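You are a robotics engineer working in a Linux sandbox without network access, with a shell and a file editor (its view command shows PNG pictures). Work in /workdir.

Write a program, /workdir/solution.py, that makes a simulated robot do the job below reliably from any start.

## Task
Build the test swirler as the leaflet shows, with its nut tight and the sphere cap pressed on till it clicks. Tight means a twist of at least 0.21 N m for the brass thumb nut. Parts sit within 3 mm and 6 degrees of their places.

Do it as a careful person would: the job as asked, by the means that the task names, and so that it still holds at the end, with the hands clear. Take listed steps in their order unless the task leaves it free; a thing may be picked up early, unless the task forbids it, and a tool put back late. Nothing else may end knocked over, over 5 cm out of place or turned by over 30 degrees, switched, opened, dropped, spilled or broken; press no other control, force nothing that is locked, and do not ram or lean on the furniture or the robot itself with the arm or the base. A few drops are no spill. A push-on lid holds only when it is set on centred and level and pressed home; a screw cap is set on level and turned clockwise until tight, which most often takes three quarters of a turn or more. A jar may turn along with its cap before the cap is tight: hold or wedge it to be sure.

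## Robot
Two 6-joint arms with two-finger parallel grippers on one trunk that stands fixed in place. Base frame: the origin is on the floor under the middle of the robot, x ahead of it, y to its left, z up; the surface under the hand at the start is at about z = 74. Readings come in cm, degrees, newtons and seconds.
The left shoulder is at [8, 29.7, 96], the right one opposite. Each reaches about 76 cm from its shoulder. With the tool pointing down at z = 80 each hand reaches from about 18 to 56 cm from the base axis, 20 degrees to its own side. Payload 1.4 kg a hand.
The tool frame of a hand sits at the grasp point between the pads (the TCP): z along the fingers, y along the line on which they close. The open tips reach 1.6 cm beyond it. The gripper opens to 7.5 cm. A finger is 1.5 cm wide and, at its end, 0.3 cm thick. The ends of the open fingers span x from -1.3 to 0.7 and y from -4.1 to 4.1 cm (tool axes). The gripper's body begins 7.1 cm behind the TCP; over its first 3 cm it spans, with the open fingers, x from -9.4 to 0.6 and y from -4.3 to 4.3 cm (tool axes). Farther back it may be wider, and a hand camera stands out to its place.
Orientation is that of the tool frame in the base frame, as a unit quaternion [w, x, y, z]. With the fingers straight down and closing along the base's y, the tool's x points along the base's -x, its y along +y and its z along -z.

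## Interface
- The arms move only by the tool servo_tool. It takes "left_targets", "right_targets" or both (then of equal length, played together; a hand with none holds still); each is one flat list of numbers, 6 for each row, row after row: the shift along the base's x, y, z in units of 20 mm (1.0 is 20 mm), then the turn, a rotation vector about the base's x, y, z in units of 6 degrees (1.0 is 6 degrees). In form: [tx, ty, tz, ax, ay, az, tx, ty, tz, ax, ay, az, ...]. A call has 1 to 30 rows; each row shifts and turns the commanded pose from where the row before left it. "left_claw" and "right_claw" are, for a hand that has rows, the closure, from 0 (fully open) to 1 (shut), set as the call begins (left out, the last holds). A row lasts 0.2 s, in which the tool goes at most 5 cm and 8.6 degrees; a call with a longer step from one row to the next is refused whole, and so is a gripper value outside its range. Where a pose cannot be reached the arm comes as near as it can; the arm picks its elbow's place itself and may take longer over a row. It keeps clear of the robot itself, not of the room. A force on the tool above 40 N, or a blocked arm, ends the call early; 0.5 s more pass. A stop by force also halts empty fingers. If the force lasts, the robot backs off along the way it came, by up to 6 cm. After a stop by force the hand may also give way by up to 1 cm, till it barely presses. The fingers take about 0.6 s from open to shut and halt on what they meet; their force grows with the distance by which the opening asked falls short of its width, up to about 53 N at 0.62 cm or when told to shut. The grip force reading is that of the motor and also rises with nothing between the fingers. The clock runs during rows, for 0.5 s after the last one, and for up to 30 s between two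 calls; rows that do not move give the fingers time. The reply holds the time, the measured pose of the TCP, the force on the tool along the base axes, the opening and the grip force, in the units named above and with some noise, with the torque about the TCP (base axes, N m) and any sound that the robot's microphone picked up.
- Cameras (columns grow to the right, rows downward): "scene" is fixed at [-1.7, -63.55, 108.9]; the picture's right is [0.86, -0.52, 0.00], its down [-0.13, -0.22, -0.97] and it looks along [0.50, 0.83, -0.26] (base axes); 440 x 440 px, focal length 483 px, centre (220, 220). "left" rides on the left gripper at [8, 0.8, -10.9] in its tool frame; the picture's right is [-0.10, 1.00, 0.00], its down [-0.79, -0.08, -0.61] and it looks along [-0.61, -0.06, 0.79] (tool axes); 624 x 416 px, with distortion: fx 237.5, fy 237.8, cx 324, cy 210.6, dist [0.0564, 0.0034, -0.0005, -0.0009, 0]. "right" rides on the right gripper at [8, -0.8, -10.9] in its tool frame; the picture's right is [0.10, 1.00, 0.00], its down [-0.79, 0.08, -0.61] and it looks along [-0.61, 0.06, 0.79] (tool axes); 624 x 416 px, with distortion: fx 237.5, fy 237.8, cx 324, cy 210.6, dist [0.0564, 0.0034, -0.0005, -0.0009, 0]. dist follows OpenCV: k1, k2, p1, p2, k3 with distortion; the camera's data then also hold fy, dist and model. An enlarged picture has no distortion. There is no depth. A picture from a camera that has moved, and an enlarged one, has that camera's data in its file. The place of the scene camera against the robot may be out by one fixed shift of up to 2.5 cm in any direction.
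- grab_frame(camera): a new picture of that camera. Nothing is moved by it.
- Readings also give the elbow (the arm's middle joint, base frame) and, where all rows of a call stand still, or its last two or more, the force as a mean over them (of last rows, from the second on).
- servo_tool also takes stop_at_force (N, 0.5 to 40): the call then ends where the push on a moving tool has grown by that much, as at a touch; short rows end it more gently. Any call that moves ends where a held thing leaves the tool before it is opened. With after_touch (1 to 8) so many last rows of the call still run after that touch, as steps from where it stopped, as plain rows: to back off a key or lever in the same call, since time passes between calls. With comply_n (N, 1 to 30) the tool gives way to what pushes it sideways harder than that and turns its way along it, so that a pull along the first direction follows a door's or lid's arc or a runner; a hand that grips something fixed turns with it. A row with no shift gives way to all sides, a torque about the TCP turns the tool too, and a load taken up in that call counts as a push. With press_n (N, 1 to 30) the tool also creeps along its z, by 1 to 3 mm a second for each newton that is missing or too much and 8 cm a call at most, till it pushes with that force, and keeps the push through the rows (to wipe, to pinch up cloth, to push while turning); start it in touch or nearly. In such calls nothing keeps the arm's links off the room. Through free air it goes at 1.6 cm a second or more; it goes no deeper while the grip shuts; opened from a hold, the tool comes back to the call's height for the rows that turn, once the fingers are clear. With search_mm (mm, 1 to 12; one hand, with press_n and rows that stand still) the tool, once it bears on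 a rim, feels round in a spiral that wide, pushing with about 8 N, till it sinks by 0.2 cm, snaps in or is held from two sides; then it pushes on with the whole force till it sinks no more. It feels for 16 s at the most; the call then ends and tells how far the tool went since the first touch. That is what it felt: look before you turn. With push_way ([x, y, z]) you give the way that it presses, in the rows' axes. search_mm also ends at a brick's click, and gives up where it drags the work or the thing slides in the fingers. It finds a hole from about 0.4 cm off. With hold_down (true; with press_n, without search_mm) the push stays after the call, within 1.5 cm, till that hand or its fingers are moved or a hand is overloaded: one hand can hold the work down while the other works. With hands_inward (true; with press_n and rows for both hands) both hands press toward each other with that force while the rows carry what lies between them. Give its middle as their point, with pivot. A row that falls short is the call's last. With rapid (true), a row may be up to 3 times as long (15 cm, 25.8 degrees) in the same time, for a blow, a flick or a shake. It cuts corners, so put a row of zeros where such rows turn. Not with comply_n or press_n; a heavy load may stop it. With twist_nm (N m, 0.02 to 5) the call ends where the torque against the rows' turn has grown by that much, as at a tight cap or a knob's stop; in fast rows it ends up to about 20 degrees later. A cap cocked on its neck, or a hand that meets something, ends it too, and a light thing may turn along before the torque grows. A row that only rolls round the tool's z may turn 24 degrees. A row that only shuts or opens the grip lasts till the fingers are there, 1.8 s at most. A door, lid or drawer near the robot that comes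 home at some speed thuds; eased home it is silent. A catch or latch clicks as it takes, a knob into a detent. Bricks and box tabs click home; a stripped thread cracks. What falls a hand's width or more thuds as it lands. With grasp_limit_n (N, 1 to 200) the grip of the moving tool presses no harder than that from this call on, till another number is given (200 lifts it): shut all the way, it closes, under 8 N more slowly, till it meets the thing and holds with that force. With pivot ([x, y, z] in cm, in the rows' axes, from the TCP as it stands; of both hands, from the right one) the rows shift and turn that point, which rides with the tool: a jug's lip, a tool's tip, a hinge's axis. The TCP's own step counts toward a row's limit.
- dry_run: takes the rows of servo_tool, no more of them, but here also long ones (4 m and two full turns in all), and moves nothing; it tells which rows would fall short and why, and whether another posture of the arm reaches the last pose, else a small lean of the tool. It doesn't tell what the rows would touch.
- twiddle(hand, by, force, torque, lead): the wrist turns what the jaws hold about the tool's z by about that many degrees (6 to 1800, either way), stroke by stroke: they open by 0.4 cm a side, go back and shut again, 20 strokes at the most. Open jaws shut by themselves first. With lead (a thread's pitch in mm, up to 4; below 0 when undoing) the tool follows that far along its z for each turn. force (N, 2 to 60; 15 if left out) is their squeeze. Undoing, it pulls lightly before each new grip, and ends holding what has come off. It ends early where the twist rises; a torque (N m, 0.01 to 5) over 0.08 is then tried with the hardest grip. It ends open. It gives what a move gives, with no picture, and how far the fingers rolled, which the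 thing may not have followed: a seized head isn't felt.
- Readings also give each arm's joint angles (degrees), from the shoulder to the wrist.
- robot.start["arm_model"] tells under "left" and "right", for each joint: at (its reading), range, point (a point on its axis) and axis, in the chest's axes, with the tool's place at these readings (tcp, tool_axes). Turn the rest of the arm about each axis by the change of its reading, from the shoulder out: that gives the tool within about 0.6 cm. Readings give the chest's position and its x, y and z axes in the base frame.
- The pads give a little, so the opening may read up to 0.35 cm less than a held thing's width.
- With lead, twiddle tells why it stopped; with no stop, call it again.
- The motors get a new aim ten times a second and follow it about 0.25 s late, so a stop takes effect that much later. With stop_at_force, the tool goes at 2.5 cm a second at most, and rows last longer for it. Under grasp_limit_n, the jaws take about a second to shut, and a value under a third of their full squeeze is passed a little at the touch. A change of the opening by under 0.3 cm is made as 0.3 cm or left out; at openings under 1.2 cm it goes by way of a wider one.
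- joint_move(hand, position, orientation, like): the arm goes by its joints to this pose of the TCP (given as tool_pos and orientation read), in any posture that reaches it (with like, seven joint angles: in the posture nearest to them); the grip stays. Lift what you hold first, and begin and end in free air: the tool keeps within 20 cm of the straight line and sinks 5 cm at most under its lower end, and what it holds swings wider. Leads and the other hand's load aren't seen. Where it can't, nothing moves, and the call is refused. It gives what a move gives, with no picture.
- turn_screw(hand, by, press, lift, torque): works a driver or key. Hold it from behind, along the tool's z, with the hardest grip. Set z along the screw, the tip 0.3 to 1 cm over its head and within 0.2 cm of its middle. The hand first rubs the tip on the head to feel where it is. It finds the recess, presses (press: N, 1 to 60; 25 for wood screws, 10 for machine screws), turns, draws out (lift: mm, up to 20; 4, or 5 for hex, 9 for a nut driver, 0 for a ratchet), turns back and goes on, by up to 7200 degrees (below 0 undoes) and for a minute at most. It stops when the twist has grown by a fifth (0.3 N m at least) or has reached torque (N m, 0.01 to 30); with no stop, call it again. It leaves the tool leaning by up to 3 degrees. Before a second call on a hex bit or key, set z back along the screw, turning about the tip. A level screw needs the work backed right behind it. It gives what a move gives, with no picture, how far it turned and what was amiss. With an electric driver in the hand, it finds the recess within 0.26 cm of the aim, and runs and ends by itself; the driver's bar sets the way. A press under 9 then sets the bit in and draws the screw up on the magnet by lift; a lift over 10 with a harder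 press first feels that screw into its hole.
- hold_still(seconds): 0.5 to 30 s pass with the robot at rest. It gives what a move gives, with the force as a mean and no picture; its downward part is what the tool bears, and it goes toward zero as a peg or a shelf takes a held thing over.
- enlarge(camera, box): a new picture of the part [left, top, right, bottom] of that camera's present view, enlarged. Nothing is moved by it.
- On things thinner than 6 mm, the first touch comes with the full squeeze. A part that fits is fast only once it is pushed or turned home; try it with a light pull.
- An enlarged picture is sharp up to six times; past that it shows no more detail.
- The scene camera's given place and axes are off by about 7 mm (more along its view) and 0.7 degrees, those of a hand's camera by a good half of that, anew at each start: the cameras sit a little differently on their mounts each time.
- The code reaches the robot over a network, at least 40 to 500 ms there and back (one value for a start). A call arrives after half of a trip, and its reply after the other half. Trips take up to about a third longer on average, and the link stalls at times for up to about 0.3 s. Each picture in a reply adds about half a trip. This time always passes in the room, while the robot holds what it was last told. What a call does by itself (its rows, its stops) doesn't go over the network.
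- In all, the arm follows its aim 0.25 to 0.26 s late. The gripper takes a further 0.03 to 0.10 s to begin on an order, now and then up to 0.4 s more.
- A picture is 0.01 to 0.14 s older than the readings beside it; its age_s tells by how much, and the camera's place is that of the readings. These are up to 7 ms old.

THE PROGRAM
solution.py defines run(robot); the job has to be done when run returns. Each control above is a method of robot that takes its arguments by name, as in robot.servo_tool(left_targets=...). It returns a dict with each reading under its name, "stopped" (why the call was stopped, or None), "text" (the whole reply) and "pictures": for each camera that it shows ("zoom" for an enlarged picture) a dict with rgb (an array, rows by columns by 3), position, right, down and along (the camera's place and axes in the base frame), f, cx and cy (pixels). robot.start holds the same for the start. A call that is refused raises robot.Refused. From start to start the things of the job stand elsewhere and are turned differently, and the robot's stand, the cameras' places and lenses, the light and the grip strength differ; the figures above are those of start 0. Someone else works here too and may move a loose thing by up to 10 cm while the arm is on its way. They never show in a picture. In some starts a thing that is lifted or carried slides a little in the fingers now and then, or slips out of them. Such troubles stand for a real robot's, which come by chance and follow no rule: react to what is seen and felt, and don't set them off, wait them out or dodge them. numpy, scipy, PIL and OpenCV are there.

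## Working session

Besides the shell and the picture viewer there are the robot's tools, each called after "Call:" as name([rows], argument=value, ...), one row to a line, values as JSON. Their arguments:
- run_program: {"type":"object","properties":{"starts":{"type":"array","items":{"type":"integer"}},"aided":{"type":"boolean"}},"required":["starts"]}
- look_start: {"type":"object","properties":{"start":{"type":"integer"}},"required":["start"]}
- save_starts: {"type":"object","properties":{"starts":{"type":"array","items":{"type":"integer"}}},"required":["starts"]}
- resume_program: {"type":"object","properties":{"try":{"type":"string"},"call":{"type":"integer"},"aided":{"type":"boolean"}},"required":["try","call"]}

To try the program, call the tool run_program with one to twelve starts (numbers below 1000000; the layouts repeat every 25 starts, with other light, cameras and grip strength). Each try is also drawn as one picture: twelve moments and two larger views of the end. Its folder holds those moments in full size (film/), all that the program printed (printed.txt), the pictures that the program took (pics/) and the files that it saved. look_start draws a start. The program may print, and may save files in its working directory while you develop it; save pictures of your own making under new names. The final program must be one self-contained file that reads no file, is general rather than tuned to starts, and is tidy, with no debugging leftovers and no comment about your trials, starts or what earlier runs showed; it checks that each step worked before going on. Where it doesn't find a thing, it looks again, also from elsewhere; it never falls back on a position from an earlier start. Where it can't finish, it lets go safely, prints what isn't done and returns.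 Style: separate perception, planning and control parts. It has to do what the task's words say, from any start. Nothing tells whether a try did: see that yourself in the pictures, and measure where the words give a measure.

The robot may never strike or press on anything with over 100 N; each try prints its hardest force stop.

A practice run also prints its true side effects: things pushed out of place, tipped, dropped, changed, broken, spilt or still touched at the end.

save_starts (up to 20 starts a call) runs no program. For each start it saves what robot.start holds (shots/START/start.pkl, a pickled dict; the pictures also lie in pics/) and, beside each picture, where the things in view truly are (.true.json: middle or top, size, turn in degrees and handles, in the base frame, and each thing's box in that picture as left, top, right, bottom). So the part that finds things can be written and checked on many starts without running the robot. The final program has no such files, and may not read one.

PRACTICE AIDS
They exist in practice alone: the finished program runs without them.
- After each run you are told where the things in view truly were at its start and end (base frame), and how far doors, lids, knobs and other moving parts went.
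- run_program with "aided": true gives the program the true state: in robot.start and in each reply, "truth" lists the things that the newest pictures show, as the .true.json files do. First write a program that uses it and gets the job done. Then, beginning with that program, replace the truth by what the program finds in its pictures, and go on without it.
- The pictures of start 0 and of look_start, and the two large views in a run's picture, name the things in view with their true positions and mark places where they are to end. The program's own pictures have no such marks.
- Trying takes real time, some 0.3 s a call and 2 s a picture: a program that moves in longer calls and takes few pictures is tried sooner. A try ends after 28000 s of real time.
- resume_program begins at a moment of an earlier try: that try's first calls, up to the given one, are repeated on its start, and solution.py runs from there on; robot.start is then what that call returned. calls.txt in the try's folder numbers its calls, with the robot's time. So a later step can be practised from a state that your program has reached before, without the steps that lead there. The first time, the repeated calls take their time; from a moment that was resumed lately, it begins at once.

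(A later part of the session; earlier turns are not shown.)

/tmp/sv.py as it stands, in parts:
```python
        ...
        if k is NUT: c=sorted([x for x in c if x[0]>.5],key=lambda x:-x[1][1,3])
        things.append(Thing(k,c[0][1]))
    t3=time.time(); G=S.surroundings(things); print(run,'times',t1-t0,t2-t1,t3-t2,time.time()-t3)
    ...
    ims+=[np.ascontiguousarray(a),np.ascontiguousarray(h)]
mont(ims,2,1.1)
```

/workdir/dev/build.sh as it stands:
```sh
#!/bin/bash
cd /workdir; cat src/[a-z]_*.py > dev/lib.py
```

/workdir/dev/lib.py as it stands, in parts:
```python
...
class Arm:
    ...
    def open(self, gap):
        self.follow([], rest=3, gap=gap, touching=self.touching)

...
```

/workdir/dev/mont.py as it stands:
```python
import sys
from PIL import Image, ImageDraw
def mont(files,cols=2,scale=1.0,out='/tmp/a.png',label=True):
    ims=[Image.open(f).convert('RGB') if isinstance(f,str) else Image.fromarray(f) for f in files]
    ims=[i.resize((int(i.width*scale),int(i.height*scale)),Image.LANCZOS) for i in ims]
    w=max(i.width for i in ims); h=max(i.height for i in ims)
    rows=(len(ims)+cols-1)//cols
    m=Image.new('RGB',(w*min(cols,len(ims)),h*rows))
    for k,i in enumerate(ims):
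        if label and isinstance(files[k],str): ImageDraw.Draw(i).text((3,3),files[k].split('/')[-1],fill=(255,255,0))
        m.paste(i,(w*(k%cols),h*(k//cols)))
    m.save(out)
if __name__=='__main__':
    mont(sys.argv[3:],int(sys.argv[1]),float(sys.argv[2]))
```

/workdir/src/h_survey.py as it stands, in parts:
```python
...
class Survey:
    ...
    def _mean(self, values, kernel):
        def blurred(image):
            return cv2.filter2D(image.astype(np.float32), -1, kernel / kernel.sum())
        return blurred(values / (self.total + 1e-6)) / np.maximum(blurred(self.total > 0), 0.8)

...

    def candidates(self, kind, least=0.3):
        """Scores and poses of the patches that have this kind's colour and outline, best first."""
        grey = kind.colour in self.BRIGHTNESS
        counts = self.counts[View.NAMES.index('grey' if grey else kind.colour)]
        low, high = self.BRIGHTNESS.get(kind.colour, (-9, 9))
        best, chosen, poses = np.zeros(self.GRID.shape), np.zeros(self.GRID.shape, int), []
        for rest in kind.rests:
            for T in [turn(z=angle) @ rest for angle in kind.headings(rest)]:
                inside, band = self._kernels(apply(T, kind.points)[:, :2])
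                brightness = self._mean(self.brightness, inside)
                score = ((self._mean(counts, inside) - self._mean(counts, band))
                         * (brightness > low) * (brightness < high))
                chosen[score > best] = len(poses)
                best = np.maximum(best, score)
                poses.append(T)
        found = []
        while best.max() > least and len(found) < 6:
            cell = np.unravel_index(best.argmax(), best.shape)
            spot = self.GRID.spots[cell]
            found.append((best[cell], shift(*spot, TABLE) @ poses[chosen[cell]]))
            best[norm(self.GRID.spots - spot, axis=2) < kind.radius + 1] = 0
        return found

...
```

View /tmp/a.png

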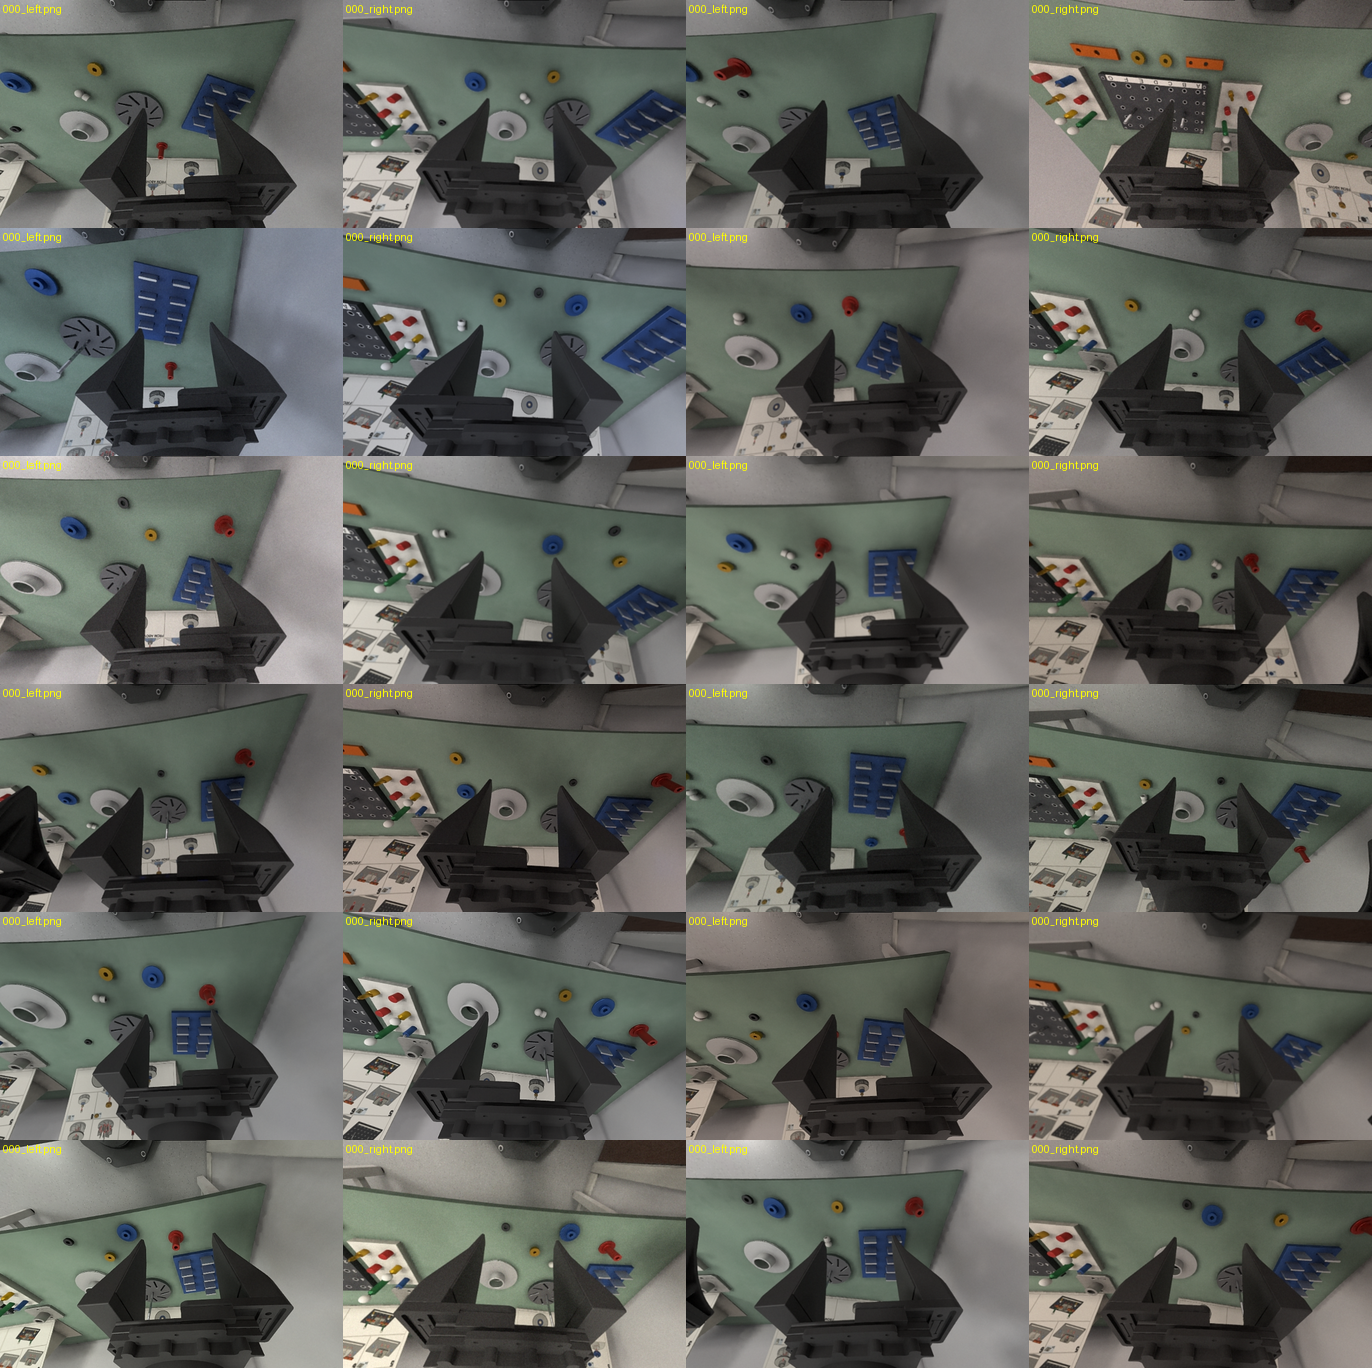

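```bash
cd /workdir; sed -i 's/        things.append(Thing(k,c\[0\]\[1\]))/        if c: things.append(Thing(k,c[0][1]))/; s/^mont(ims,2,1.1)/mont(ims,2,1.0)/' /tmp/sv.py; python3 /tmp/sv.py 007_start7 007_start9 008_start10 016_start8 | cut -c1-150
```

```text
back plate [48.4, 5.0] 0.65(49.2 4.0 90 0) 0.59(48.8 -12.0 90 0) 0.42(25.0 -22.8 90 0) 0.39(66.8 -41.5 90 0) 0.39(52.5 -41.0 90 0) 0.32(44.5 -40.5 90 
rack       [] 0.56(46.5 23.8 170 0)
hub        [64.9, 36.5] 
shroud     [48.3, -12.9] 0.58(48.8 -11.8 90 0) 0.43(25.0 -23.8 90 0) 0.41(66.8 -41.2 90 0) 0.40(52.5 -41.0 90 0) 0.39(25.5 -31.8 90 0) 0.38(26.0 -39.8
neck plug  [70.3, 23.8] 0.40(73.0 22.2 90 0)
collar     [36.8, -2.3] 0.42(10.0 17.8 90 0) 0.35(43.8 -50.5 90 0)
nut        [40.5, -24.0] 0.67(37.8 -59.8 90 0) 0.40(38.0 -48.2 90 0) 0.38(37.8 -53.0 90 0)
sphere cap [46.4, -25.2] 0.65(25.0 -58.8 170 87) 0.57(25.0 -60.8 90 0) 0.56(28.2 -59.5 -170 87) 0.53(24.8 -56.8 -170 87) 0.51(28.5 -61.5 170 87) 0.51(
007_start7 times 1.3178908824920654 0.6259093284606934 2.6094918251037598 1.894519567489624
back plate [62.5, 8.6] 0.65(62.5 8.5 90 0) 0.63(55.5 -22.8 90 0) 0.52(68.2 -41.8 90 0) 0.50(23.2 16.0 90 0) 0.46(26.0 -27.8 90 0) 0.43(24.2 -10.2 90 0
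rack       [] 0.50(55.0 27.8 170 0)
hub        [50.2, 12.2] 0.42(50.0 12.2 90 0)
shroud     [54.5, -22.9] 0.62(55.2 -22.8 90 0) 0.54(68.2 -41.5 90 0) 0.47(26.0 -28.0 90 0) 0.43(24.2 -10.5 90 0) 0.39(46.8 -40.5 90 0) 0.38(26.2 -20.0
neck plug  [37.9, 8.6] 0.63(37.8 8.8 90 0)
collar     [41.4, -8.0] 0.59(19.5 21.2 90 0) 0.56(11.8 11.2 90 0) 0.50(49.5 33.2 90 0) 0.47(48.2 27.2 90 0) 0.39(54.0 33.0 90 0) 0.38(42.2 -6.8 90 0)
nut        [47.8, -11.1] 0.75(39.0 -60.0 90 0) 0.52(38.8 -53.0 90 0) 0.50(39.0 -48.2 90 0) 0.46(49.0 -10.2 90 0)
sphere cap [39.4, -20.1] 0.54(40.2 -19.5 -150 87) 0.47(28.5 -60.8 90 87) 0.42(19.5 -7.5 170 87) 0.42(28.5 -58.8 90 87) 0.41(44.2 -45.8 -110 87) 0.39(2
007_start9 times 1.1843738555908203 0.5341682434082031 2.3799474239349365 1.8457400798797607
back plate [60.7, 12.6] 0.89(61.8 13.2 90 0) 0.89(53.5 -5.5 90 0) 0.50(66.8 -35.8 90 0) 0.45(26.5 -37.8 90 0) 0.44(47.8 -36.2 90 0) 0.39(26.2 -28.5 90
rack       [] 0.54(55.2 31.8 180 0)
hub        [38.7, 26.2] 0.75(39.2 26.5 90 0)
shroud     [52.7, -5.9] 0.87(53.5 -5.5 90 0) 0.52(66.8 -35.8 90 0) 0.46(52.5 -35.5 90 0) 0.45(26.5 -38.0 90 0) 0.40(26.2 -28.5 90 0) 0.37(78.8 7.2 90 
neck plug  [34.5, 13.5] 0.93(35.0 14.0 90 0) 0.47(63.0 27.2 90 0) 0.35(48.0 26.2 90 0) 0.32(63.0 33.0 90 0)
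collar     [34.5, -3.5] 0.76(35.0 -3.2 90 0) 0.58(16.5 20.0 90 0) 0.49(14.2 2.8 90 0) 0.49(48.2 29.0 90 0) 0.49(44.0 -45.5 90 0) 0.47(48.2 35.8 90 0)
nut        [41.3, 5.1] 0.86(38.8 -55.0 90 0) 0.78(42.0 5.5 90 0) 0.72(38.8 -61.8 90 0) 0.60(38.2 -43.2 90 0) 0.53(38.2 -48.2 90 0)
sphere cap [45.8, 12.0] 0.84(46.5 12.8 -170 87) 0.62(14.0 3.5 90 0) 0.58(29.0 -62.0 170 87) 0.57(29.0 -60.0 -170 87) 0.57(43.8 -40.5 90 87) 0.56(57.2 
008_start10 times 1.4219059944152832 0.5749516487121582 2.304081916809082 1.9254262447357178
back plate [49.9, 7.2] 0.91(50.2 6.2 90 0) 0.89(38.8 -17.0 90 0) 0.55(60.0 -37.8 90 0) 0.48(45.8 -37.0 90 0) 0.43(11.5 -29.0 90 0) 0.34(73.0 13.8 90 0
rack       [] 0.50(53.8 26.0 170 0)
hub        [37.9, 31.3] 0.74(38.5 30.5 90 0)
shroud     [39.3, -15.8] 0.88(39.0 -17.0 90 0) 0.58(60.0 -38.0 90 0) 0.50(45.8 -37.2 90 0) 0.43(11.2 -29.2 90 0) 0.35(72.8 13.8 90 0) 0.34(73.0 -19.2 
neck plug  [32.6, 17.8] 0.93(33.0 17.2 90 0) 0.47(61.0 20.5 90 0) 0.35(46.0 21.5 90 0) 0.32(45.5 27.8 90 0) 0.30(61.2 26.0 90 0)
collar     [53.3, -9.5] 0.76(53.0 -10.8 90 0) 0.59(10.0 -36.0 90 0) 0.56(47.5 31.2 90 0) 0.53(46.8 24.2 90 0) 0.49(37.0 -46.8 90 0) 0.47(51.8 30.8 90 
nut        [31.1, 7.1] 0.88(31.2 -56.5 90 0) 0.84(31.2 6.5 90 0) 0.70(31.2 -62.0 90 0) 0.49(31.5 -44.5 90 0) 0.41(31.5 -49.2 90 0)
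sphere cap [37.2, 2.4] 0.84(37.2 1.8 160 87) 0.72(22.0 -43.5 170 87) 0.62(37.0 -42.0 100 87) 0.58(21.8 -41.5 -170 87) 0.57(50.2 -33.8 -110 87) 0.57(21
016_start8 times 1.2336621284484863 0.6324701309204102 2.4649925231933594 2.100426197052002
```

```bash
cd /workdir; python3 - <<'E'
s=open('src/h_survey.py').read()
s=s.replace("""                score = ((self._mean(counts, inside) - self._mean(counts, band))
""","""                score = ((self._mean(counts, inside) - self._mean(cluttered, band))
""")
s=s.replace("""        low, high = self.BRIGHTNESS.get""","""        cluttered = 0.3 * counts + 0.7 * (self.total - self.counts[0])
        low, high = self.BRIGHTNESS.get""")
s=s.replace("def candidates(self, kind, least=0.3)","def candidates(self, kind, least=0.2)")
open('src/h_survey.py','w').write(s)
E
./dev/build.sh; python3 /tmp/sv.py 008_start10 016_start8 | cut -c1-130
```

```text
back plate [60.7, 12.6] 0.89(61.8 13.2 90 0) 0.89(53.5 -5.5 90 0) 0.48(66.8 -35.8 90 0) 0.45(26.5 -37.8 90 0) 0.43(47.2 -36.0 90 0
rack       [] 0.30(52.0 33.2 90 0)
hub        [38.7, 26.2] 0.66(39.2 26.5 90 0)
shroud     [52.7, -5.9] 0.87(53.5 -5.5 90 0) 0.50(66.8 -35.8 90 0) 0.45(26.5 -38.0 90 0) 0.44(47.2 -36.0 90 0) 0.40(26.2 -28.5 90 
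neck plug  [34.5, 13.5] 0.91(35.0 14.0 90 0) 0.26(63.2 27.0 90 0) 0.23(47.8 26.2 90 0)
collar     [34.5, -3.5] 0.76(35.0 -3.2 90 0) 0.58(16.5 20.0 90 0) 0.49(14.2 2.8 90 0) 0.48(44.0 -45.5 90 0) 0.39(16.0 13.8 90 0) 0
nut        [41.3, 5.1] 0.77(38.8 -55.0 90 0) 0.73(42.0 5.5 90 0) 0.60(38.8 -61.5 90 0) 0.40(38.2 -43.0 90 0) 0.29(38.5 -48.8 90 0)
sphere cap [45.8, 12.0] 0.84(46.5 12.8 -170 87) 0.62(14.0 3.5 90 0) 0.58(29.0 -62.0 170 87) 0.57(29.0 -60.0 -170 87) 0.54(13.2 -24
008_start10 times 1.4035453796386719 0.6374309062957764 2.3844993114471436 2.130460739135742
back plate [49.9, 7.2] 0.91(50.2 6.2 90 0) 0.89(38.8 -17.0 90 0) 0.54(60.0 -37.8 90 0) 0.44(41.2 -37.5 90 0) 0.43(11.5 -29.0 90 0)
rack       [] 0.30(50.8 27.8 -100 0)
hub        [37.9, 31.3] 0.65(38.5 30.5 90 0)
shroud     [39.3, -15.8] 0.88(39.0 -17.0 90 0) 0.58(60.0 -38.0 90 0) 0.44(41.0 -37.5 90 0) 0.43(11.2 -29.2 90 0) 0.34(72.8 13.8 90
neck plug  [32.6, 17.8] 0.88(33.0 17.2 90 0) 0.27(61.0 20.2 90 0) 0.22(45.8 21.5 90 0)
collar     [53.3, -9.5] 0.76(53.0 -10.8 90 0) 0.59(10.0 -36.0 90 0) 0.47(37.0 -47.0 90 0) 0.36(54.0 -47.8 90 0) 0.32(44.2 5.5 90 0
nut        [31.1, 7.1] 0.80(31.2 6.5 90 0) 0.78(31.2 -56.5 90 0) 0.67(31.0 -62.0 90 0) 0.35(31.5 -44.0 90 0)
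sphere cap [37.2, 2.4] 0.84(37.2 1.8 160 87) 0.72(22.0 -43.5 170 87) 0.58(21.8 -41.5 -170 87) 0.57(21.8 -32.0 -100 87) 0.56(22.0 -
016_start8 times 1.364609718322754 0.5782842636108398 2.5175509452819824 2.183969736099243
```

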